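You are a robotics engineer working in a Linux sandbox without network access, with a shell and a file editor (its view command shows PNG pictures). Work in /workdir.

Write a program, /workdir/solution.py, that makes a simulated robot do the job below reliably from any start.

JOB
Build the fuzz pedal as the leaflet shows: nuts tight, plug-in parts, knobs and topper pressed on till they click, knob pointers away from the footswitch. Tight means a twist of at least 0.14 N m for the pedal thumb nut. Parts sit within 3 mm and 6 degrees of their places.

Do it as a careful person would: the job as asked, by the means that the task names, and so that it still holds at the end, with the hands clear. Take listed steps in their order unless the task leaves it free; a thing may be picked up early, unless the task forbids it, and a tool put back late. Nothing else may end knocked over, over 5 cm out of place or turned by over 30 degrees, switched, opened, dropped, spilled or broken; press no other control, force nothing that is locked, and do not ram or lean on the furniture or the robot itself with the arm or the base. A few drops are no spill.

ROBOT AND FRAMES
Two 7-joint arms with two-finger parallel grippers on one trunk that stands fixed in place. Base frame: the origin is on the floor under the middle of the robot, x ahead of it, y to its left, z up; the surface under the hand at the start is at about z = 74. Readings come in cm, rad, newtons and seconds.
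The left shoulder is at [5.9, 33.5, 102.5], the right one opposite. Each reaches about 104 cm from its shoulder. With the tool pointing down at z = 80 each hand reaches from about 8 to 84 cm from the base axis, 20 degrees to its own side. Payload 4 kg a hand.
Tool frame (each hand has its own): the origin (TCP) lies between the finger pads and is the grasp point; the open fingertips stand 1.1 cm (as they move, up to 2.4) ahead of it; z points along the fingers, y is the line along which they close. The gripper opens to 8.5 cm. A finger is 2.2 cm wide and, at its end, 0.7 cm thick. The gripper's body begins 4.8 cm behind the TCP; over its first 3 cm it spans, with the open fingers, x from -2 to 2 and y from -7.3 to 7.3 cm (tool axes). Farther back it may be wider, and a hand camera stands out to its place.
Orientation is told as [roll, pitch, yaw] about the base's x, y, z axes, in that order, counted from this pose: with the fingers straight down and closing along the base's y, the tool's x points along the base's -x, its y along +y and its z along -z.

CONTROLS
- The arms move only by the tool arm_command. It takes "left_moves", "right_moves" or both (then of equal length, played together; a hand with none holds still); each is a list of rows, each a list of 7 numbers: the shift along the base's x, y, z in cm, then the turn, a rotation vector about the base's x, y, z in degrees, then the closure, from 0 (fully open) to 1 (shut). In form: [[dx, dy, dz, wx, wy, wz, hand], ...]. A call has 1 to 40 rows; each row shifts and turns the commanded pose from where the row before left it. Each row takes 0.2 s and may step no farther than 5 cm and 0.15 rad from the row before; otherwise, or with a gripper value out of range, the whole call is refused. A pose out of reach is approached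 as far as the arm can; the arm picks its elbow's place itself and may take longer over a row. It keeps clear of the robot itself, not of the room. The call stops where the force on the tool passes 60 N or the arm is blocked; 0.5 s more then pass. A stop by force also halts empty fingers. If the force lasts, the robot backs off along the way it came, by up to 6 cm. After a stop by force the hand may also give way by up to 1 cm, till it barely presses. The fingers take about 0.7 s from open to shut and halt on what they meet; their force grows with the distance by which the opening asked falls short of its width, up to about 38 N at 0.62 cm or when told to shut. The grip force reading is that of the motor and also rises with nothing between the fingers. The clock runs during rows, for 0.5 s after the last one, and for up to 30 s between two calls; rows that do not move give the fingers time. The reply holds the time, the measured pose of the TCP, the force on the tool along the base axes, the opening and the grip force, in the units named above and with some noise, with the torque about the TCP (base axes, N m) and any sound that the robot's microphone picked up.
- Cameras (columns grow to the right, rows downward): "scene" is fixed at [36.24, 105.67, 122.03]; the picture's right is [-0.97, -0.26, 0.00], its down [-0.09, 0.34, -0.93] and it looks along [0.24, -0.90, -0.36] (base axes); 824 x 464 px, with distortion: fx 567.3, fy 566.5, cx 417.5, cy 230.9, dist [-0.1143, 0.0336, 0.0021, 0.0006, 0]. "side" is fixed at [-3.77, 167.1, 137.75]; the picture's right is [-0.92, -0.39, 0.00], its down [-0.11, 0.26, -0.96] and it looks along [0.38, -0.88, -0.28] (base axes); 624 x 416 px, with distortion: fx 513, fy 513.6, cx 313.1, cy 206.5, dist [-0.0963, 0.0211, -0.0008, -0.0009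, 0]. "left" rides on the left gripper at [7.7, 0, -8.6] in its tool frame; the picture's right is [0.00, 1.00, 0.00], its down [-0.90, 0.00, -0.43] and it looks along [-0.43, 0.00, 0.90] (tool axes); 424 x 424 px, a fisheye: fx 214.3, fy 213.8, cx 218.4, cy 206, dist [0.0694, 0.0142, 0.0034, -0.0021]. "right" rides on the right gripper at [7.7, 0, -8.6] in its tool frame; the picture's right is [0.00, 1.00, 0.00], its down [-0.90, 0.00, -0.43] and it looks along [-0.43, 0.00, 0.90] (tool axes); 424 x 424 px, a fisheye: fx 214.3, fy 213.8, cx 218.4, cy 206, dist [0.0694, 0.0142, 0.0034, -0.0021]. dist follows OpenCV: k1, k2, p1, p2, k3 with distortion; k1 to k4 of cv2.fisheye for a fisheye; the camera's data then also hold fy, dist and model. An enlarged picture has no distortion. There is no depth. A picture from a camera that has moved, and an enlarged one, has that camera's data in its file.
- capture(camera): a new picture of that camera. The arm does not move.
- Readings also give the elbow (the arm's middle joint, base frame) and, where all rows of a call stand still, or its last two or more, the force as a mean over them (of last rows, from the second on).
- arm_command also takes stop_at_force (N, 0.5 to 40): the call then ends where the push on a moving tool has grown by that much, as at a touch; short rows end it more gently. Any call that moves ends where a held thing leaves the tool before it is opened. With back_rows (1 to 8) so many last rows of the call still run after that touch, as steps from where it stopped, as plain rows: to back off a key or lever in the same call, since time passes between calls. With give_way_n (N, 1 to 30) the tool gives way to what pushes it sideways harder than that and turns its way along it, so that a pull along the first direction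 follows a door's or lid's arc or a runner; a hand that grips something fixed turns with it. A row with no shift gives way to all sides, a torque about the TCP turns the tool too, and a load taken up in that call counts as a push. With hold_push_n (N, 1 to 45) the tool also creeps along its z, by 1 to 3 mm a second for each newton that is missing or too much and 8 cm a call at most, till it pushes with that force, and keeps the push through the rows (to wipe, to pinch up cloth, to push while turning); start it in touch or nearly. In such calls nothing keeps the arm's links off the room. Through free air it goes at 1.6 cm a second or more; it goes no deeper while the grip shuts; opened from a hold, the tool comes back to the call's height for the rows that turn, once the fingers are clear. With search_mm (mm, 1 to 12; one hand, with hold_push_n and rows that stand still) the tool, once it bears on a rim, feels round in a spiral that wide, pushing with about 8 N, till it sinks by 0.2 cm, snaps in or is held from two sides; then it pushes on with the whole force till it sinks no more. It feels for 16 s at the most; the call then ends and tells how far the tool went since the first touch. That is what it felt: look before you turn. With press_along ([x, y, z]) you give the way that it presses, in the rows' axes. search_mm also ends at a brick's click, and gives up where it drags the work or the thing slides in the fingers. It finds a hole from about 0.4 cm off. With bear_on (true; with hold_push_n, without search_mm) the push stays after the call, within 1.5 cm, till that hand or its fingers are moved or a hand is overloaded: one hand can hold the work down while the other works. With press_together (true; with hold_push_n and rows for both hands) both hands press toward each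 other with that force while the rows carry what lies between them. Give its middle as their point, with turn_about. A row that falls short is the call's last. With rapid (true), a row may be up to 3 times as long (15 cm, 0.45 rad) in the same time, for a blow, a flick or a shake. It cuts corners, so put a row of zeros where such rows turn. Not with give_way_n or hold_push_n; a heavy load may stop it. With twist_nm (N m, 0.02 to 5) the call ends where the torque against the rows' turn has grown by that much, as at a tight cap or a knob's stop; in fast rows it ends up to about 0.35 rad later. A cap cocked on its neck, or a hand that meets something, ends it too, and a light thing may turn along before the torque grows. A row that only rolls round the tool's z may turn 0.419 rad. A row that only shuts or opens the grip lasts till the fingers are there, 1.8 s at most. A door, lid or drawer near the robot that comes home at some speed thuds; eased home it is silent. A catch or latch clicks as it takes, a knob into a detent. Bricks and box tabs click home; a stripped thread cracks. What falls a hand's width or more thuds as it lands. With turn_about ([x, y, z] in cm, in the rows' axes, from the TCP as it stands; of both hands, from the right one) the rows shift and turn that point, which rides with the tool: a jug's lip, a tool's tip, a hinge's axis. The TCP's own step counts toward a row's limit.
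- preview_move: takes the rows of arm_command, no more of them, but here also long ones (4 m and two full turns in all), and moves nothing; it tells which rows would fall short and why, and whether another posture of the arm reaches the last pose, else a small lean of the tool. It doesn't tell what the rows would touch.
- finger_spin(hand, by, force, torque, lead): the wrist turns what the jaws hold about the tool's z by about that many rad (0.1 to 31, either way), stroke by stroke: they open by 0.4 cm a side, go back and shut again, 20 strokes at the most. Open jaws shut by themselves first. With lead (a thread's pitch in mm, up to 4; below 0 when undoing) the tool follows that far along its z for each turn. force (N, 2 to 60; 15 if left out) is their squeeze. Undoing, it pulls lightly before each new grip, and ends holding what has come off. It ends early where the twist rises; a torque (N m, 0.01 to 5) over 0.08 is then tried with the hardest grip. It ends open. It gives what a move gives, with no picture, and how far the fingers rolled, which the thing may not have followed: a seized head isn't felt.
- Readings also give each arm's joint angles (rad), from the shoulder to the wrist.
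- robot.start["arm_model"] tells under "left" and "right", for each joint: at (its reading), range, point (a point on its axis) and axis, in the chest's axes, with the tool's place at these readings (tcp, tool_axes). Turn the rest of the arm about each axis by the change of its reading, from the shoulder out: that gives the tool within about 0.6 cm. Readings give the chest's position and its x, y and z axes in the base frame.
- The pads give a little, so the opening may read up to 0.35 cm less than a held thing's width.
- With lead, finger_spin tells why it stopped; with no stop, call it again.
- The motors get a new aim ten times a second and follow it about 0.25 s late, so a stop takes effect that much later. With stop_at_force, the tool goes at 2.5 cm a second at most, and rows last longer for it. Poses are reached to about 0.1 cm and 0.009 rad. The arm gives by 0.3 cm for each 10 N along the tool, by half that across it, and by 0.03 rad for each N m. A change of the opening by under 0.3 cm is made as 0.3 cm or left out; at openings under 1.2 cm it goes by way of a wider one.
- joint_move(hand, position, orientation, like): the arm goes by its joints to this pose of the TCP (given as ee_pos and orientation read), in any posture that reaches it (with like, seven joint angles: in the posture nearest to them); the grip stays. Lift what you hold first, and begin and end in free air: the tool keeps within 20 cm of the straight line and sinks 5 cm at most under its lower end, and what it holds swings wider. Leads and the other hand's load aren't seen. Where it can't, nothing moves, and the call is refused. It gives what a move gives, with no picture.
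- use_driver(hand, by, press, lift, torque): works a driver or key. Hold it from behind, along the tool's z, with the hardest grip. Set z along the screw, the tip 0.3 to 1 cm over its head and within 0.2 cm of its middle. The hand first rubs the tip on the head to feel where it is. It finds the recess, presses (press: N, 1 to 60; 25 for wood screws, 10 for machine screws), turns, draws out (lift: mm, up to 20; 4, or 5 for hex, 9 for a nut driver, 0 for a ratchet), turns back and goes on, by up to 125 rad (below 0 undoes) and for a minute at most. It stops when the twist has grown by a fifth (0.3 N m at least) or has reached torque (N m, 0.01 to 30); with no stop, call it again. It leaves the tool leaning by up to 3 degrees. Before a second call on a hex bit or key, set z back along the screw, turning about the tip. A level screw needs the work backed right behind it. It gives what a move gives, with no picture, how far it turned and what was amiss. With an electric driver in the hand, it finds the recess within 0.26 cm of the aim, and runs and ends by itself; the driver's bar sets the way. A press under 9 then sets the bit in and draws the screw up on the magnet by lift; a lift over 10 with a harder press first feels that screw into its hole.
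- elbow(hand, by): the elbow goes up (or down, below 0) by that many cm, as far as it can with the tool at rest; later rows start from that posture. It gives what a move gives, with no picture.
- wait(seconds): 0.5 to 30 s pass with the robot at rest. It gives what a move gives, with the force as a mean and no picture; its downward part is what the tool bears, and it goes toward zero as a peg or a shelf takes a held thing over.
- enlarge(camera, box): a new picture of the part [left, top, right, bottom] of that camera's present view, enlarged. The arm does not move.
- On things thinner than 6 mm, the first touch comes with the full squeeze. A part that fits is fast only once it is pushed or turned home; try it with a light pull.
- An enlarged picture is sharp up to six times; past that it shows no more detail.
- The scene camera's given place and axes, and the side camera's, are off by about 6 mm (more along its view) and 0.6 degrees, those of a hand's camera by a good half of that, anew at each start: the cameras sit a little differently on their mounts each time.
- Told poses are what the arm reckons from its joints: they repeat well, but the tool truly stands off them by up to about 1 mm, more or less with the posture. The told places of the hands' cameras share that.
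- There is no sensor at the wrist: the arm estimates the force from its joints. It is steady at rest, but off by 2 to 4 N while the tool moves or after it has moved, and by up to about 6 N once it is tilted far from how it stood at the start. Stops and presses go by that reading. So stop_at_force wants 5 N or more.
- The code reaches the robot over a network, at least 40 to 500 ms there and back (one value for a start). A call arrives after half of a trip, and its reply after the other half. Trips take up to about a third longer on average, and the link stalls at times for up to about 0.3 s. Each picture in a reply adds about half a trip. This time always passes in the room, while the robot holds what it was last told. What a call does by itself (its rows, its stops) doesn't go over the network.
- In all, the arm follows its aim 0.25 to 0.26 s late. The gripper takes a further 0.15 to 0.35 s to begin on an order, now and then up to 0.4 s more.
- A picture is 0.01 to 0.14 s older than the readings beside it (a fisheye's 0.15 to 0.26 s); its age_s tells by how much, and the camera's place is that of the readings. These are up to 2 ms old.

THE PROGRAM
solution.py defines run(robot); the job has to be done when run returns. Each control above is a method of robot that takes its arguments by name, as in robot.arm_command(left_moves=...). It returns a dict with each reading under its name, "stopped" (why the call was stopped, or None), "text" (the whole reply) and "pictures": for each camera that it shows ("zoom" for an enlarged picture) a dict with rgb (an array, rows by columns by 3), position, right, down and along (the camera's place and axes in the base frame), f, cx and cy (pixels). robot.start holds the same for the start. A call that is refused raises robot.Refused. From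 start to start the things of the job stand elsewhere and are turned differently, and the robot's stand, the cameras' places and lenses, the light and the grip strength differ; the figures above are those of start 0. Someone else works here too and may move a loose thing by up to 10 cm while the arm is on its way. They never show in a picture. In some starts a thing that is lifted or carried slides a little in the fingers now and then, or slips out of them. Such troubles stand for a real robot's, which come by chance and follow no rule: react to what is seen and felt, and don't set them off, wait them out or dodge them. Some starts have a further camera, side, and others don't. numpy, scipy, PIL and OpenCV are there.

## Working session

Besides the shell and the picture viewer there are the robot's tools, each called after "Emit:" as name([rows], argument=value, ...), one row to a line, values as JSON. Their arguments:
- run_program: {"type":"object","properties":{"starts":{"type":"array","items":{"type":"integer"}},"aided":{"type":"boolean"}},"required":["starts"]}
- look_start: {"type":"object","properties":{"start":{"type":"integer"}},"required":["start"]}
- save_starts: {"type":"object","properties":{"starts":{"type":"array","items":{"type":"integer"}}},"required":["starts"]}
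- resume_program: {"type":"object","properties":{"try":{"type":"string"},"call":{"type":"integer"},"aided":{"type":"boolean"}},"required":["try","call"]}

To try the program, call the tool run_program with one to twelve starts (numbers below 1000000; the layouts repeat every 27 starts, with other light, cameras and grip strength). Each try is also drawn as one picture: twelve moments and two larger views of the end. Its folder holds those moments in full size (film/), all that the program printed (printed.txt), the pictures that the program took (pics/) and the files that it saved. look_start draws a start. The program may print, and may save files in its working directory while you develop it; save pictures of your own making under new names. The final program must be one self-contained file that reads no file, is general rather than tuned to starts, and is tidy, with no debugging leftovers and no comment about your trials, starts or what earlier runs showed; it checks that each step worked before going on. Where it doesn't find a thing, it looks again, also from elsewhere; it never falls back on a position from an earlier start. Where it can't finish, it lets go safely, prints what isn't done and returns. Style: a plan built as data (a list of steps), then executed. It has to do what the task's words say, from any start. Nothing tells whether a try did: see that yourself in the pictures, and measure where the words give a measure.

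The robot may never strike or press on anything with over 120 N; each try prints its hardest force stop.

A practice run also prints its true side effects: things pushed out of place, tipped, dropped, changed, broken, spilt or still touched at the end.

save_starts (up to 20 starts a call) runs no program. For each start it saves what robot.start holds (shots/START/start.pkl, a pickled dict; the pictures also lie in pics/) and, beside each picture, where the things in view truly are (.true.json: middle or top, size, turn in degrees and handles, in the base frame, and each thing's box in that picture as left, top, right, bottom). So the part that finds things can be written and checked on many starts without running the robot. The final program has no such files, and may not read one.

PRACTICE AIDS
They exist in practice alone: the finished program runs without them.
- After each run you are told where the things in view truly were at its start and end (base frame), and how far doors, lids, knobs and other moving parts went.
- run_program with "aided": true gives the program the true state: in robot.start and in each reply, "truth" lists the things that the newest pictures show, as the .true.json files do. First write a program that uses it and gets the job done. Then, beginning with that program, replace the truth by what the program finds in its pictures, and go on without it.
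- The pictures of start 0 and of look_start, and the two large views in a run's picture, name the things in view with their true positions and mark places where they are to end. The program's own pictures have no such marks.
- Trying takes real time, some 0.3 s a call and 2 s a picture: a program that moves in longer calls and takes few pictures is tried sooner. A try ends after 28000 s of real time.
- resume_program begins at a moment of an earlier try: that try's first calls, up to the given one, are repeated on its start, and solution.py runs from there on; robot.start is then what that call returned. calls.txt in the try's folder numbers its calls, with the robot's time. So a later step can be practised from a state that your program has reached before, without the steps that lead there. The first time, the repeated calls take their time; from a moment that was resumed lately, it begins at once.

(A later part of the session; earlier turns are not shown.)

```bash
cd /workdir && ls && wc -l src/*.py
```

```text
anch.pkl
build.py
d1.py
d2.py
dv.py
e1.py
e2.py
e3.py
e4.py
e5.py
explib.py
full.py
fv.py
g.py
kin.py
lg.py
lib.py
m1.py
m2.py
m3.py
m4.py
m5.py
mem.txt
mk.py
mkres.py
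mounts.pkl
mx.py
off.py
pics
pr.py
r1.py
r2.py
rec.py
rect.py
ref.pkl
runs
shots
solution.py
src
src_024
start0
sv.py
t1.py
t10.py
t11.py
t12.py
t13.py
t14.py
t15.py
t16.py
t17.py
t18.py
t19.py
t2.py
t20.py
t21.py
t22.py
t23.py
t24.py
t25.py
t26.py
t27.py
t28.py
t29.py
t3.py
t30.py
t31.py
t32.py
t33.py
t34.py
t35.py
t36.py
t4.py
t5.py
t6.py
t7.py
t8.py
t9.py
tile.py
tl.py
truth.py
    97 src/p00_head.py
   145 src/p10_shapes.py
   165 src/p15_models.py
   177 src/p20_fit.py
   113 src/p22_recognise.py
   125 src/p24_survey.py
   237 src/p30_hands.py
   271 src/p40_bench.py
   274 src/p50_grasps.py
   155 src/p60_handler.py
   455 src/p70_builder.py
  2214 total
```

```bash
cd /workdir && cat src/p70_builder.py
```

```text
# ---------------------------------------------------------------------------- building the pedal

NUT_PITCH_MM, NUT_TORQUE = 0.8, 0.2
EASY_STRETCH = 71.3
ATTEMPTS = 8
PUSHES, YIELD = (6, 9, 12, 16, 20, 24, 28, 33, 39, 45), 0.013
POINTER_PLAY = 3.5 * DEG
OUTLINE = lattice(1, 0, 1) * [8.5, 6.75, 0]

# What shows the pedal's pose, by the last big part put on, and the tips that stand through the face plate.
SIGHTS = {kind: Shape(marks=kind.shape.drawn + posts, bulk=kind.shape.solid + posts, step=0.12)
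          for kind, posts in ((BASE, []), (BOARD, BASE.shape.drawn[1:]), (FACE, []))}
TIPS = {kind: Shape([Cone(radius, FACE_TOP + 0.3, top - bevel, rims=(False, True))], [Ring(radius - bevel, top)], step=0.03)
        for kinds, radius, top, bevel in (([NUT], 0.215, POST_TOP, 0.085), (KNOBS, 0.3, 5.61, 0.1), ([TOPPER], 0.5, 5.88, 0.12))
        for kind in kinds}


@dataclass
class Step:
    """One line of the plan. seat is the part's place in the pedal, lead_in how far above it the two first meet."""
    action: str
    kind: Kind = None
    seat: tuple = (0, 0, 0)
    lead_in: float = 0.0

    def __str__(self):
        return f"{self.action} the {self.kind.name}" if self.kind else self.action.replace("_", " ")


class Builder(Handler):
    """Carries out the steps of a plan."""

    def __init__(self, rig):
        super().__init__(rig)
        self.pedal_home, self.wanted = None, []

    def seat_of(self, step):
        return self.bench.pedal @ pose(step.seat)

    # Getting a part to its seat.

    def standing(self, step, height):
        """The loose part that a trouble has left in the step's seat, at most so high over it, if there is one."""
        kind, seat = step.kind, self.seat_of(step)
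        for thing in (thing for thing in self.bench.loose if thing.kind is kind):
            off = inv(seat) @ nearest_alike(kind, thing.pose, seat)
            upright = angle(off[:3, 2], Z) < (2 if kind in PLATES else 12) * DEG
            aligned = abs(rotvec(off)[2]) < (POINTER_PLAY * thing.aligned if kind in KNOBS else 8 * DEG)
            if upright and aligned and np.hypot(*off[:2, 3]) < 0.4 and off[2, 3] < height:
                return thing
        return None

    def choose(self, step, seats, leaning, begun):
        """Of the parts of a kind the handiest one, its next move and whether that ends at the seat."""
        things = [thing for thing in self.bench.loose if thing.kind is step.kind]
        for thing in sorted(things, key=lambda thing: (thing is not begun, not thing.sure, gap(thing.pose, self.bench.pedal))):
            covers = thing.kind in PLATES and np.linalg.norm(flat(thing.place - self.bench.pedal[:3, 3])) < 11
            move, final = Planner(self.bench, thing).route([self.bench.ready[thing.kind]] if covers else seats, leaning)
            if move:
                return thing, move, final and not covers
        self.bench.loose, self.last_seen = [thing for thing in self.bench.loose if thing not in things], None
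        raise Trouble(f"there is no way to take hold of the {step.kind.name}" if things else f"no {step.kind.name} is to be seen")

    def fetch(self, step, leaning=in_good_view, spare=0.0):
        """Gets a part into a hand in such a way that it can go to its seat."""
        thing = None
        for _ in range(5):
            seats = seat_poses(step.kind, shifted(self.seat_of(step), spare * Z))
            thing, move, final = self.choose(step, seats, leaning, thing)
            if final and step.kind in PLATES:
                self.hover(shifted(move.target, (step.lead_in - 2) * Z), move)
                self.sight_pedal(move.hand)
            self.pick_up(thing, move)
            if final:
                return move
            thing = self.set_down(move.hand, move.target)
        raise Trouble(f"the {step.kind.name} does not come to lie the right way")

    def sight_pedal(self, hand, place=None):
        """Measures the pedal's pose afresh from where the hand is, with a closer look at a place in it."""
        bench = self.bench
        host = [kind for kind, _ in bench.built if kind in SIGHTS][-1]
        views = [bench.picture(hand, at(bench.pedal, host.shape.skin), 0.8, [host, BASE])]
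        if place is not None:
            views.append(bench.picture(hand, at(bench.pedal, place), 2.2, [host, BASE]))
        result = refit(views, SIGHTS[host], bench.pedal, (0.2, 0.4, 0.7), (0.5, 0.5, 0.1, 0.004, 0.004, 0.1))
        if result.score < 0.4:
            bench.astray = True
            raise Trouble("the pedal is no longer where it was")
        anchor = at(result.pose, POST_TOP * Z if place is None else place)
        bench.pedal = turned(result.pose, turn_between(result.pose[:3, 2], Z), anchor)
        return views[-1]

    def sight_seat(self, hand, step, over):
        """The seat's pose, as seen with the part held just beside it."""
        back = -unit(flat(over[:3, 0]))
        mouth = np.add(step.seat, (step.lead_in + step.kind.shape.skin[:, 2].min()) * Z)
        hand.travel(shifted(over, 2.2 * back))
        views = [self.sight_pedal(hand, mouth)]
        if step.kind in TIPS:
            aside = max((back * 7, np.cross(Z, back) * 5, np.cross(back, Z) * 5), key=lambda way: -hand.strain(shifted(over, way)))
            hand.slide(shifted(over, aside), rest=3)
            views.append(self.bench.picture(hand, at(self.bench.pedal, mouth), 1.5, [FACE, BASE, BOARD]))
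            views[0].screens = [screen for screen in views[0].screens if screen[0] is not BOARD.shape]
            foot = self.bench.pedal @ pose([*step.seat[:2], 0])
            result = refit(views, TIPS[step.kind], foot, (0.08, 0.15, 0.25), (0.15, 0.15, 0.2, 1e-4, 1e-4, 1e-4))
            if result.score > 0.4:
                return shifted(self.seat_of(step), result.pose[:3, 3] - foot[:3, 3])
        return self.seat_of(step)

    def line_up(self, step, move):
        """Brings the held part just over its seat; gives the tool's pose with the part seated."""
        hand, load = move.hand, move.hand.load
        planned = nearest_alike(step.kind, self.seat_of(step), move.target)
        top = max(at(thing.pose, thing.kind.shape.skin)[:, 2].max() for thing in self.bench.in_pedal)
        rise = top + 1.0 - at(planned, step.kind.hull)[:, 2].min()
        over = shifted(planned @ inv(load.held), rise * Z)
        if hand.burdened:
            hand.travel(over)
        seat = self.seat_of(step) if hand.burdened else self.sight_seat(hand, step, over)
        self.look_at_load(hand)
        tool = nearest_alike(step.kind, seat, hand.pose @ load.held) @ inv(load.held)
        hand.slide(shifted(tool, rise * Z))
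        if rise > step.lead_in + 2 and self.descend(hand, shifted(tool, (step.lead_in + 1.2) * Z), 8) > 0.4:
            raise Trouble(f"the {step.kind.name} met something on its way to its seat")
        self.steady(hand, shifted(tool, (step.lead_in + 0.4) * Z))
        return tool

    def wiggle(self, hand, radius, push=TOUCH):
        """Presses the held part down lightly while moving it about, so that it finds its way."""
        start, middle = hand.aim, (hand.aim @ hand.load.held)[:3, 3]
        poses = []
        for k in range(1, 17):
            swing = min(1, k / 3, (16 - k) / 3)
            T = turned(start, swing * 0.4 * DEG * np.sin(0.53 * k) * Z, middle)
            poses.append(shifted(T, swing * radius * np.array([np.sin(1.31 * k), np.sin(0.83 * k), 0])))
        hand.follow(poses, hold_push_n=push, press_along=DOWNWARD)

    def work_in(self, hand, tool, enough, radii=(0.1, 0.15, 0.15, 0.2, 0.25, 0.2)):
        """Lowers the held part; tells whether the tool got within enough of the given pose."""
        for radius in radii:
            self.sink(hand, tool)
            if hand.pose[2, 3] - tool[2, 3] > enough:
                self.wiggle(hand, radius)
            if not pinches(hand, hand.load.grip):
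                raise Trouble(f"the {hand.load.kind.name} has left the fingers")
            if hand.pose[2, 3] - tool[2, 3] <= enough:
                return True
        return False

    def look_at_seat(self, hand, step, within):
        """Notes where a part that has just been let go stands; it has to be within so much of its seat."""
        shape, seat, big = step.kind.shape, self.seat_of(step), step.kind in PLATES
        self.last_seen = seat[:3, 3]
        hand.slide(shifted(hand.aim, 2.5 * Z), rest=3)
        view = self.bench.picture(hand, at(seat, shape.skin), 1.0, [BASE, BOARD] if big else [])
        result = refit([view], shape, seat, (0.2, 0.4, 0.7) if big else (0.15, 0.35), (0.4, 0.4, 0.1, 0.01, 0.01, 0.05))
        if result.points > 20 and (result.score < 0.3 or gap(result.pose, seat) > within):
            raise Trouble(f"the {step.kind.name} does not sit in its seat")
        thing = Thing(step.kind, pose(result.pose[:3, 3], seat[:3, :3]))
        if step.kind in KNOBS and abs(pointer_of([view], thing.pose) or 0) > POINTER_PLAY:
            raise Trouble(f"the pointer of the {step.kind.name} is askew")
        self.bench.loose.append(thing)
        return thing

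    def note_built(self, step):
        seat = self.seat_of(step)
        self.bench.loose = [thing for thing in self.bench.loose if thing.kind is not step.kind or gap(thing.pose, seat) > 1.5]
        self.bench.built.append((step.kind, pose(step.seat)))
        self.last_seen = None

    # Push fits.

    @property
    def clicked(self):
        return self.rig.heard("snap", "click")

    def push_home(self, hand, home, trial, limit):
        """Pushes down ever harder till it clicks, then eases off; tells whether the part is well in.

        home is the tool's height with the part right in. The push stays within trial till the part is felt to
        sink, then within limit. Under a push the arm yields away from its shoulder, so it is drawn back by as much.
        """
        start, aim, heights = hand.pose[:3, 3], hand.aim, [hand.pose[2, 3]]
        for before, push in itertools.pairwise(PUSHES):
            sinks = heights[-1] < home + 0.3 or len(heights) > 1 and heights[-1] < heights[1] - 0.08
            if self.clicked or push > (limit if sinks else min(trial, limit)) or heights[-1] < home - 0.4:
                break
            back = YIELD * (push - before) * unit(flat(hand.shoulder - start)) + 0.7 * flat(start - hand.pose[:3, 3])
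            hand.follow([shifted(hand.aim, back)], 4, hold_push_n=push, press_along=DOWNWARD)
            heights.append(hand.pose[2, 3])
        if len(heights) > 1:
            hand.follow([shifted(hand.aim, flat(aim[:3, 3] - hand.aim[:3, 3]))], 4, hold_push_n=TOUCH, press_along=DOWNWARD)
        return self.clicked or heights[-1] < home + 0.3

    def plug_in(self, step):
        """Sets a part into its seat and pushes no harder than it keeps its place in the fingers; gives the hand."""
        move = self.fetch(step)
        hand = move.hand
        tool = self.line_up(step, move)
        self.sink(hand, tool)
        for trial, radius in ((16, 0.1), (16, 0.15), (20, 0.2), (24, 0.25), (28, None)):
            if self.push_home(hand, tool[2, 3], trial, 16 if step.kind in TIPS else 33):
                break
            if radius is None:
                raise Trouble(f"the {step.kind.name} does not find its way in")
            self.wiggle(hand, radius)
        self.let_go(hand)
        return hand

    def push_with_fingertips(self, step, thing):
        """Presses on a part that stands in its seat but has not clicked."""
        top = np.array([*thing.place[:2], self.seat_of(step)[2, 3] + step.kind.shape.skin[:, 2].max()])
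        ways = []
        for hand, tilt in itertools.product(self.rig.hands, np.arange(0, 36, 5) * DEG):
            axes = tool_axes(yaw_of(top - hand.shoulder), tilt)
            tool = pose(top - axes @ [-PAD_HALF * (tilt > 0), 0, tip_of(0)], axes)
            ways.append((hand.strain(shifted(tool, HOVER * Z)) + 2 * tilt + 0.02 * gap(hand.pose, tool), hand, tool))
        _, hand, tool = min(ways, key=lambda way: way[0])
        hand.set_opening(0, now=False)
        hand.travel(shifted(tool, HOVER * Z))
        self.bench.loose.remove(thing)
        self.steady(hand, shifted(tool, 1.2 * Z))
        self.sink(hand, shifted(tool, -0.2 * Z))
        self.push_home(hand, tool[2, 3], PUSHES[-1], PUSHES[-1])
        hand.slide(shifted(hand.aim, 2.5 * Z), 0.9)
        hand.set_opening(3)
        if not self.clicked:
            self.look_at_seat(hand, step, 0.8)
            raise Trouble(f"the {step.kind.name} does not click home")

    # Nuts.

    def spin(self, hand, by, **options):
        """Spins the nut in the fingers along its thread and gives what the robot tells of it."""
        text = self.rig.call("finger_spin", hand=hand.name, by=by, lead=NUT_PITCH_MM * np.sign(by), **options)["text"]
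        hand.aim = hand.pose
        return text

    def take_on_post(self, step, nut):
        """Takes hold of a nut that was left on its post and eases it; gives the hand and its pose with the nut tight."""
        nut.pose = level(nut.pose)
        planner = Planner(self.bench, nut)
        move = planner.transfer(planner.picks(nut.pose), [nut.pose], straight_down)
        if move is None:
            raise Trouble("no hand can take the nut on its post")
        hand = move.hand
        self.hover(nut.pose, move)
        self.bench.loose.remove(nut)
        self.last_seen = nut.place
        self.confirm(hand, nut)
        self.take_hold(nut, move)
        tool = shifted(hand.aim, (self.seat_of(step)[2, 3] - nut.place[2]) * Z)
        self.spin(hand, -2)
        hand.set_opening(0)
        return hand, tool

    # The actions of the plan.

    def get_ready(self, _step):
        for hand in self.rig.hands:
            hand.calibrate()

    def take_stock(self, _step):
        self.bench.take_stock(self.wanted)

    def lay(self, step):
        """Lowers a part onto its posts or into its place and lets go."""
        if not self.standing(step, 0.3):
            spare = 0.5 if step.kind is SPACER else 0.0
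            move = self.fetch(step, spare=spare)
            tool = self.line_up(step, move)
            if not self.work_in(move.hand, shifted(tool, spare * Z), 0.4):
                raise Trouble(f"the {step.kind.name} does not go into its seat")
            if not spare:
                self.work_in(move.hand, shifted(tool, -0.1 * Z), 0.2, (0.1, 0.15))
            self.let_go(move.hand)
            self.look_at_seat(move.hand, step, 1.0 if step.kind in PLATES else 0.6)
        self.note_built(step)

    def press(self, step):
        """Sets a part into its seat and presses till it clicks."""
        self.rig.sounds = ""
        thing = self.standing(step, 0.4)
        hand = None if thing else self.plug_in(step)
        if not self.clicked:
            self.push_with_fingertips(step, thing or self.look_at_seat(hand, step, 0.8))
        self.note_built(step)

    def screw(self, step):
        """Sets a nut on its post and spins it down till it is tight."""
        if self.stretch(self.seat_of(step)[:3, 3]) > EASY_STRETCH + 0.7:
            self.pedal_home = self.bench.pedal if self.pedal_home is None else self.pedal_home
            self.slide_pedal(self.berth(step))
        if nut := self.standing(step, step.lead_in - 0.2):
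            hand, tool = self.take_on_post(step, nut)
        else:
            move = self.fetch(step, straight_down)
            hand, tool = move.hand, self.line_up(step, move)
            if not self.work_in(hand, tool, step.lead_in - 0.22):
                raise Trouble("the nut does not go onto its post")
        hand.load, self.last_seen = None, self.seat_of(step)[:3, 3]
        for _ in range(4):
            text = self.spin(hand, 25, torque=NUT_TORQUE)
            if "stopped" in text:
                break
        short = hand.pose[2, 3] - tool[2, 3]
        self.let_go(hand)
        if "torque asked for" not in text or short > 0.45:
            raise Trouble("the nut did not come tight on the face plate")
        self.look_at_seat(hand, step, 0.6)
        self.note_built(step)

    def make_room(self, _step):
        self.clear_way(self.bench.pedal)

    def slide_back(self, _step):
        if self.pedal_home is not None:
            self.slide_pedal(self.pedal_home)

    # Bringing the posts within reach of an upright hand.

    def stretch(self, place):
        return min(hand.forearm(place + 5.5 * Z, -Z)[1] for hand in self.rig.hands)

    def track(self, T, margin):
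        """The part of the bench that the pedal passes over on its way to the pose T."""
        corners = np.concatenate([at(S, OUTLINE) for S in [self.bench.pedal] + straight(self.bench.pedal, T, 5)])
        return cv2.dilate(paint(np.zeros(EXTENT, np.uint8), corners, 1), disc(margin)) > 0

    def berth(self, step):
        """A place on the mat where an upright hand reaches the step's post, and the other bare ones if it can."""
        bench, ranked = self.bench, []
        bare = [(*xy, step.seat[2]) for xy in POSTS if not any(k is NUT and np.allclose(T[:2, 3], xy) for k, T in bench.built)]
        for dx, dy, yaw in itertools.product(np.arange(-20, 1, 0.5), np.arange(-24, 25, 1.0), np.array([0, -12, 12, -25, 25]) * DEG):
            T = shifted(turned(bench.pedal, yaw * Z, bench.pedal[:3, 3]), [dx, dy, 0])
            if (abs(at(inv(bench.mat.pose) @ T, OUTLINE)[:, :2]) < MAT_HALF).all():
                beyond = [max(0.0, self.stretch(at(T, seat)) - EASY_STRETCH) for seat in [step.seat] + bare]
                if beyond[0] < 0.6:
                    ranked.append((np.hypot(dx, dy) + 25 * abs(yaw) + sum(min(15 * b, 12) for b in beyond), T))
        fixed = bench.heights(bench.fixtures + [t for t in bench.loose if t.kind in PLATES]) > bench.mat.place[2] + 0.2
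        best = (np.inf, None)
        for cost, T in sorted(ranked, key=lambda entry: entry[0]):
            if cost < best[0] and not (self.track(T, 0.35) & fixed).any():
                best = min(best, (cost + 3 * len(self.in_the_way(T)), T), key=lambda entry: entry[0])
        if best[1] is None:
            raise Trouble("there is no room to bring the pedal within reach")
        return best[1]

    def in_the_way(self, T):
        track = self.track(T, 0.6)
        return [thing for thing in self.bench.loose if track[cells(at(thing.pose, thing.kind.shape.skin))].any()]

    def hemmed_in(self, thing, T):
        """Whether the closed pedal, in the pose T, would leave the fingers too little room to take a small part."""
        if thing.kind in PLATES or (abs(at(inv(T), thing.place)[:2]) > np.add(PLATES[BASE][0], 7)).any():
            return False
        around = [t for t in self.bench.loose + self.bench.fixtures if t is not thing]
        picks = Planner(self.bench, thing, around + [Thing(kind, T) for kind in (BASE, BOARD, FRAME, FACE)]).picks(thing.pose)
        return not picks or picks[0][3].min() > 6

    def clear_way(self, T):
        """Moves aside the small parts that the pedal would meet on its way to the pose T, or hem in there."""
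        for thing in list(self.bench.loose):
            if thing in self.bench.loose and thing.kind not in PLATES and (thing in self.in_the_way(T) or self.hemmed_in(thing, T)):
                move, _ = Planner(self.bench, thing).route([], None, self.track(T, 5))
                if move:
                    self.pick_up(thing, move)
                    self.set_down(move.hand, move.target)

    def slide_pedal(self, T):
        """Clears the way and slides the pedal over the mat by its handle."""
        bench = self.bench
        self.clear_way(T)
        face = Thing(FACE, bench.pedal)
        planner = Planner(bench, face, [t for t in bench.things if t.kind is not FACE] + Planner.bulk_of(face))
        move = planner.transfer(planner.picks(face.pose), [T])
        if move is None:
            raise Trouble("no hand can slide the pedal by its handle")
        hand = move.hand
        self.hover(face.pose, move)
        self.sight_pedal(hand)
        face.pose = bench.pedal
        self.take_hold(face, move)
        held = inv(hand.pose) @ face.pose
        stopped = hand.slide(shifted(T, (face.pose[2, 3] - T[2, 3]) * Z) @ inv(held), 0.5, rest=2, stop_at_force=18)
        bench.pedal = level(shifted(hand.pose @ held, (face.pose[2, 3] - (hand.pose @ held)[2, 3]) * Z))
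        self.let_go(hand)
        hand.follow([], 2)
        self.sight_pedal(hand)
        if stopped or np.linalg.norm(flat(bench.pedal[:3, 3] - T[:3, 3])) > 1:
            raise Trouble("the pedal did not slide all the way")

    # Going through the plan.

    def restock(self, step, kinds):
        """Looks for the pedal if it has strayed and for lacking parts of these kinds, first where one was last seen."""
        bench = self.bench
        small = [kind for kind in bench.lacking(self.wanted, kinds) if kind not in PLATES]
        if small and self.last_seen is not None:
            seat = self.seat_of(step)[:3, 3]
            with suppress(OutOfReach):
                bench.examine(self.last_seen, small, height=seat[2] + 0.3 if np.linalg.norm(flat(seat - self.last_seen)) < 1 else None)
        if bench.astray or bench.lacking(self.wanted, kinds):
            bench.take_stock(self.wanted)

    def perform(self, step, later):
        """Does a step, beginning it again after a trouble; tells whether it is done."""
        self.wanted = [each.kind for each in (step, *later) if each.kind]
        for attempt in range(ATTEMPTS):
            try:
                self.free_hands()
                if self.bench.pedal is not None:
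                    self.restock(step, set(self.wanted) if attempt else [step.kind])
                getattr(self, step.action)(step)
                return True
            except Trouble as trouble:
                print(f"Trying to {step}: {trouble}.")
        return False

    def withdraw(self):
        with suppress(Trouble):
            self.free_hands()
        for hand in sorted(self.rig.hands, key=lambda hand: hand.pose[2, 3]):
            with suppress(Trouble):
                hand.go_over(hand.home)


PLAN = [Step("get_ready"),
        Step("take_stock"),
        *(Step("lay", SPACER, (*xy, 0.6), POST_TOP) for xy in POSTS),
        Step("lay", BOARD, lead_in=POST_TOP - 1.2),
        Step("press", MODULE, (*MODULE_SOCKET, 2.61), 0.5),
        *(Step("press", TRANSISTOR, (*xy, 2.56), 0.5) for xy in SOCKETS),
        Step("lay", BATTERY, (*CRADLE, 2.21), 0.6),
        Step("make_room"),
        Step("lay", FRAME, lead_in=1.4),
        Step("lay", FACE, lead_in=1.9),
        *(Step("screw", NUT, (*xy, FACE_TOP + 0.6), POST_TOP - FACE_TOP) for xy in POSTS[::-1]),
        Step("slide_back"),
        Step("press", TOPPER, (*FOOTSWITCH, 5.7), 0.8),
        *(Step("press", knob, (*xy, 5.5), 1.0) for knob, xy in zip(KNOBS, POTS))]


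def run(robot):
    builder = Builder(Rig(robot))
    for number, step in enumerate(PLAN):
        if not builder.perform(step, PLAN[number + 1:]):
            print("Not done: " + "; ".join(map(str, PLAN[number:])) + ".")
            break
    else:
        print("The pedal is built.")
    builder.withdraw()
```

```bash
cd /workdir && cat src/p00_head.py src/p30_hands.py
```

```text
"""Builds the fuzz pedal of the leaflet with two arms and their hand cameras.

Lengths are in cm and angles in rad. A pose is a 4 x 4 matrix. A part's own z points up as it
sits in the pedal; the pedal's own x points from the footswitch to the knobs.
"""
import itertools
from contextlib import suppress
from dataclasses import dataclass
from functools import cache, cached_property

import cv2
import numpy as np
from scipy import ndimage
from scipy.spatial.transform import Rotation

X, Y, Z = np.eye(3)
DEG = np.pi / 180


# ---------------------------------------------------------------------------- poses

def unit(v):
    v = np.asarray(v, float)
    return v / np.maximum(np.linalg.norm(v, axis=-1, keepdims=True), 1e-9)


def rot(vector):
    return cv2.Rodrigues(np.asarray(vector, float))[0]


def rotvec(matrix):
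    return Rotation.from_matrix(matrix[:3, :3]).as_rotvec()


def pose(position=(0, 0, 0), axes=None):
    out = np.eye(4)
    out[:3, 3] = position
    if axes is not None:
        out[:3, :3] = axes
    return out


def inv(T):
    return pose(-T[:3, :3].T @ T[:3, 3], T[:3, :3].T)


def at(T, points):
    return np.asarray(points, float) @ T[:3, :3].T + T[:3, 3]


def shifted(T, shift):
    return pose(T[:3, 3] + shift, T[:3, :3])


def turned(T, vector, about):
    R = rot(vector)
    return pose(about + R @ (T[:3, 3] - about), R @ T[:3, :3])


def angle(a, b):
    return float(np.arccos(np.clip(unit(a) @ unit(b), -1, 1)))


def turn_between(a, b):
    """The shortest turn that takes direction a to direction b, as a rotation vector."""
    axis = np.cross(a, b)
    if np.linalg.norm(axis) < 1e-8:
        axis = np.cross(a, X if abs(unit(a)[0]) < 0.9 else Y)
    return unit(axis) * angle(a, b)


def heading(yaw):
    return np.array([np.cos(yaw), np.sin(yaw), 0.0])


def yaw_of(v):
    return float(np.arctan2(v[1], v[0]))


def wrap(a):
    return (a + np.pi) % (2 * np.pi) - np.pi


def flat(v):
    return np.array([v[0], v[1], 0.0])


def level(T):
    return pose(T[:3, 3], rot(turn_between(T[:3, 2], Z)) @ T[:3, :3])


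def gap(a, b):
    return float(np.linalg.norm(a[:3, 3] - b[:3, 3]))


def swivel(a, b):
    return float(np.linalg.norm(rotvec(inv(a) @ b)))

# ---------------------------------------------------------------------------- arms and cameras

TOOL_DOWN = np.diag([-1.0, 1.0, -1.0])
MOUNT = pose([7.69, 0, -8.59], np.stack([Y, unit([-0.9027, 0, -0.4303]), unit([-0.4303, 0, 0.9027])], 1))
UPPER_ARM, FOREARM, WRIST_TO_TCP = 42.1, 31.4, 31.0
FULL_STRETCH = 72.6
CARRY_LEVEL = 88.0


class Trouble(Exception):
    """A step did not go as it should."""


class OutOfReach(Trouble):
    """An arm cannot get where it would have to be."""


class Rig:
    """The robot and its latest readings."""

    def __init__(self, robot):
        self.robot, self.readings, self.sounds = robot, dict(robot.start), ""
        self.hands = [Hand(self, "left"), Hand(self, "right")]

    def call(self, control, **arguments):
        try:
            reply = getattr(self.robot, control)(**arguments)
        except self.robot.Refused as refusal:
            raise Trouble(f"{control} was refused: {refusal}") from None
        self.readings.update(reply)
        self.sounds += reply["text"].partition("heard:")[2].partition("\n")[0]
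        return reply

    def heard(self, *sounds):
        return any(sound in self.sounds for sound in sounds)


class Hand:
    def __init__(self, rig, name):
        self.rig, self.name = rig, name
        self.side = 1 if name == "left" else -1
        self.shoulder = np.add(rig.readings["arm_model"][name]["point"][1], rig.readings["chest position"])
        self.lens = rig.readings["pictures"][name]
        self.mount, self.aim, self.closure, self.load = MOUNT, self.pose, 0.0, None
        self.home = pose(self.shoulder + [40, 12 * self.side, -2], tool_axes(0, 10 * DEG))

    def reading(self, what):
        return np.array(self.rig.readings[f"{self.name}_{what}"], float)

    @property
    def pose(self):
        return pose(self.reading("ee_pos"), Rotation.from_euler("xyz", self.reading("orientation")).as_matrix() @ TOOL_DOWN)

    @property
    def opening(self):
        return float(self.reading("opening"))

    @property
    def burdened(self):
        return self.load is not None and self.load.kind in PLATES

    # The arm, taken with its elbow up.

    def forearm(self, position, pointing):
        """The forearm's axes (up, across, along) and the distance from shoulder to wrist."""
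        span = position - WRIST_TO_TCP * pointing - self.shoulder
        stretch, out = np.linalg.norm(span), unit(span)
        dip = np.arccos(np.clip((FOREARM ** 2 + stretch ** 2 - UPPER_ARM ** 2) / (2 * FOREARM * stretch), -1, 1))
        up = unit(Z - out[2] * out)
        along, up = np.cos(dip) * out - np.sin(dip) * up, np.sin(dip) * out + np.cos(dip) * up
        return np.stack([up, np.cross(along, up), along], 1), stretch

    def untwisted(self, position, pointing):
        axes = self.forearm(position, pointing)[0]
        return rot(turn_between(axes[:, 2], pointing)) @ axes

    def twist(self, T):
        """The tool's roll against the forearm: 0 with the camera on top."""
        return yaw_of(self.untwisted(T[:3, 3], T[:3, 2]).T @ T[:3, 0])

    def strain(self, T):
        """How near a pose is to the ends of the arm's range: 0 when easy, infinite when beyond."""
        axes, stretch = self.forearm(T[:3, 3], T[:3, 2])
        up, across, along = T[:3, 2] @ axes
        bend, twist = np.arccos(np.clip(along, -1, 1)), self.twist(T)
        last_joint = twist + np.arctan(across / (-up + 1e-9)) * min(1, bend / 0.5)
        excess = np.array([(stretch - 69) / (FULL_STRETCH - 69), (38 - stretch) / 8, (bend - 1.7) / 0.25,
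                           (max(abs(twist), abs(last_joint)) - 2.0) / 0.75])
        if excess.max() > 1:
            return np.inf
        return float((np.maximum(excess, 0) ** 2).sum() + max(0, 1 - bend / 0.3) * 0.5)

    def sweep(self, start, end, twist):
        """Poses from start to end, one a row, that never roll the wrist past its stop."""
        swing, target = turn_between(start[:3, 2], end[:3, 2]), self.twist(end)

        def between(s):
            position = start[:3, 3] + s * (end[:3, 3] - start[:3, 3])
            axes = self.untwisted(position, rot(s * swing) @ start[:3, 2])
            return pose(position, axes @ rot((twist + s * (target - twist)) * Z))

        count = max(1, int(np.ceil(max(gap(start, end) / 4.5, np.linalg.norm(swing) / 0.14))))
        while True:
            poses = [start] + [between((k + 1) / count) for k in range(count)]
            worst = max(swivel(a, b) for a, b in zip(poses, poses[1:])) / 0.145
            if worst <= 1:
                return poses[1:]
            count = max(count + 1, int(count * worst))

    def present_twist(self):
        joints = self.reading("joint angles")
        felt = joints[4] + self.side * joints[6] if self.side > 0 else -joints[4] - joints[6]
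        twist = self.twist(self.aim)
        return twist + 2 * np.pi * round((felt - twist) / (2 * np.pi))

    def overhead(self, T):
        """The pose at carrying height above T, drawn in toward the shoulder if the arm is too short."""
        T = shifted(T, max(0.0, CARRY_LEVEL + 2 * self.burdened - T[2, 3]) * Z)
        while self.forearm(T[:3, 3], T[:3, 2])[1] > FULL_STRETCH:
            T = shifted(T, 0.3 * unit(flat(self.shoulder + WRIST_TO_TCP * T[:3, 2] - T[:3, 3])))
        return T

    # Commands.

    def follow(self, poses, rest=0, **options):
        """Sends the tool through the poses and tells why it was stopped, if it was."""
        poses = list(poses) + [poses[-1] if poses else self.aim] * rest
        for first in range(0, len(poses), 40):
            rows, start = [], self.aim
            for before, T in zip([start] + poses[first:], poses[first:first + 40]):
                turn = rotvec(T[:3, :3] @ before[:3, :3].T) / DEG
                rows.append([*map(float, T[:3, 3] - before[:3, 3]), *map(float, turn), self.closure])
            reply = self.rig.call("arm_command", **{f"{self.name}_moves": rows}, **options)
            self.aim, stopped = T, reply["stopped"]
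            if stopped and "row's line" in stopped or not stopped and "hold_push_n" in options:
                way = unit(options.get("press_along", T[:3, 3] - start[:3, 3]))
                self.aim = shifted(T, way * (way @ (self.pose[:3, 3] - T[:3, 3])))
            elif stopped:
                self.aim = self.pose
            still = rest > 1 and not options and first + 40 >= len(poses)
            if gap(self.aim, self.pose) > (0.35 if still else 1.5) or swivel(self.aim, self.pose) > (0.025 if still else 0.1):
                self.aim = self.pose
            if stopped:
                return stopped
        return None

    def slide(self, T, step=2.5, rest=0, **options):
        """Goes straight to a pose nearby."""
        return self.follow(straight(self.aim, T, step), rest, **options)

    def travel(self, T, rest=3):
        """Goes up to carrying height, across and down to a pose, with the other hand out of the way."""
        for other in self.rig.hands:
            if other is not self and gap(other.aim, other.home) > 1:
                other.go_over(other.home)
        self.go_over(T, rest)

    def go_over(self, T, rest=0):
        start, end = self.overhead(self.aim), self.overhead(T)
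        poses = straight(start, end, 2.5) if self.burdened else self.sweep(start, end, self.present_twist())
        if gap(self.aim, start) > 0.1:
            poses = straight(self.aim, start, 3.5) + [start] + poses
        if gap(end, T) > 0.1:
            poses = poses + [end] + straight(end, T, 3)
        stopped = self.follow(poses, rest)
        if stopped:
            raise Trouble(f"the {self.name} hand was stopped on its way: {stopped}")

    def viewpoint(self, target, eye):
        """A tool pose that has the camera at eye, or as near it as the arm gets, and shows the target."""
        azimuth = yaw_of(eye - self.shoulder)
        for back in np.arange(0, 40, 1.5):
            place = eye - back * heading(azimuth)
            for tilt in np.array([15, 20, 25, 30, 35, 40]) * DEG:
                axes = tool_axes(azimuth, tilt)
                T = pose(place - axes @ self.mount[:3, 3], axes)
                if self.strain(T) < 0.7 and angle(target - place, T[:3, 2]) < 46 * DEG:
                    return T
        raise OutOfReach(f"the {self.name} hand cannot look at {np.round(target, 1)}")

    def set_opening(self, width, now=True):
        self.closure = float(np.clip(1 - width / FULL_OPENING, 0, 1))
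        if now:
            self.follow([self.aim])

    def calibrate(self):
        """Finds how the camera really sits on its mount from where it sees the finger pads."""
        toward = unit(MOUNT[:3, 3])
        for shift in (0 * X, -12 * X, 10 * X - 12 * self.side * Y):
            self.go_over(shifted(self.home, shift))
            views = []
            for width in (1.8, FULL_OPENING):
                self.set_opening(width)
                self.follow([], 2)
                tip, half = tip_of(self.opening), self.opening / 2 + 1
                view = self.look(at(self.pose, list(itertools.product((-1.1, 1.1), (-half, half), (tip, tip - 3.8)))), 0.5)
                view.camera, view.screens = MOUNT, []
                views.append(view)
            pads = [pad_marks(view.opening) for view in views]
            depths = [pose(d * toward) for d in np.arange(-1.4, 1.4, 0.08)]
            start = scan(views, pads, depths, lattice(1.1, 0, 0.04) @ rot(turn_between(Z, toward)).T, 0.05)[0][1]
            fits = [fit(views, pads, shifted(start, d * Z), 0.12, (0.5, 0.5, 0.5, 0.012, 0.012, 0.012), np.eye(4))
                    for d in np.arange(-0.6, 0.61, 0.15)]
            result = max(fits, key=lambda each: each.score)
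            if result.score > 0.7:
                self.mount = inv(result.pose) @ MOUNT
                return
        raise Trouble(f"the {self.name} camera does not show the finger pads clearly")

    def look(self, points, margin=0.0):
        """An enlarged picture of the given places."""
        tool = self.pose
        camera = tool @ self.mount
        p = at(inv(camera), np.atleast_2d(points))
        p = np.concatenate([p + margin * d for d in (X, -X, Y, -Y)])
        off_axis = np.maximum(np.hypot(p[:, 0], p[:, 1]), 1e-6)
        theta = np.arctan2(off_axis, p[:, 2])
        bent = theta * np.polyval([*self.lens["dist"][::-1], 1], theta ** 2)
        uv = p[:, :2] * (self.lens["f"] * bent / off_axis)[:, None] + [self.lens["cx"], self.lens["cy"]]
        size = len(self.lens["rgb"])
        half = np.clip(np.ptp(uv, axis=0).max() / 2, size / 12, size / 2.6)
        middle = np.clip((uv.min(0) + uv.max(0)) / 2, half, size - half)
        box = [round(float(v)) for v in (*(middle - half), *(middle + half))]
        picture = self.rig.call("enlarge", camera=self.name, box=box)["pictures"]["zoom"]
        return View(picture, camera, tool, self.opening)


def straight(start, end, step):
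    shift, turn = end[:3, 3] - start[:3, 3], rotvec(end[:3, :3] @ start[:3, :3].T)
    count = max(1, int(np.ceil(max(np.linalg.norm(shift) / step, np.linalg.norm(turn) / 0.1))))
    return [pose(start[:3, 3] + s * shift, rot(s * turn) @ start[:3, :3]) for s in np.arange(1, count + 1) / count]


def tool_axes(azimuth, tilt):
    """The tool leaning by tilt, its fingers pointing along azimuth, the camera on top."""
    return rot((azimuth + np.pi) * Z) @ rot(tilt * Y) @ TOOL_DOWN
```

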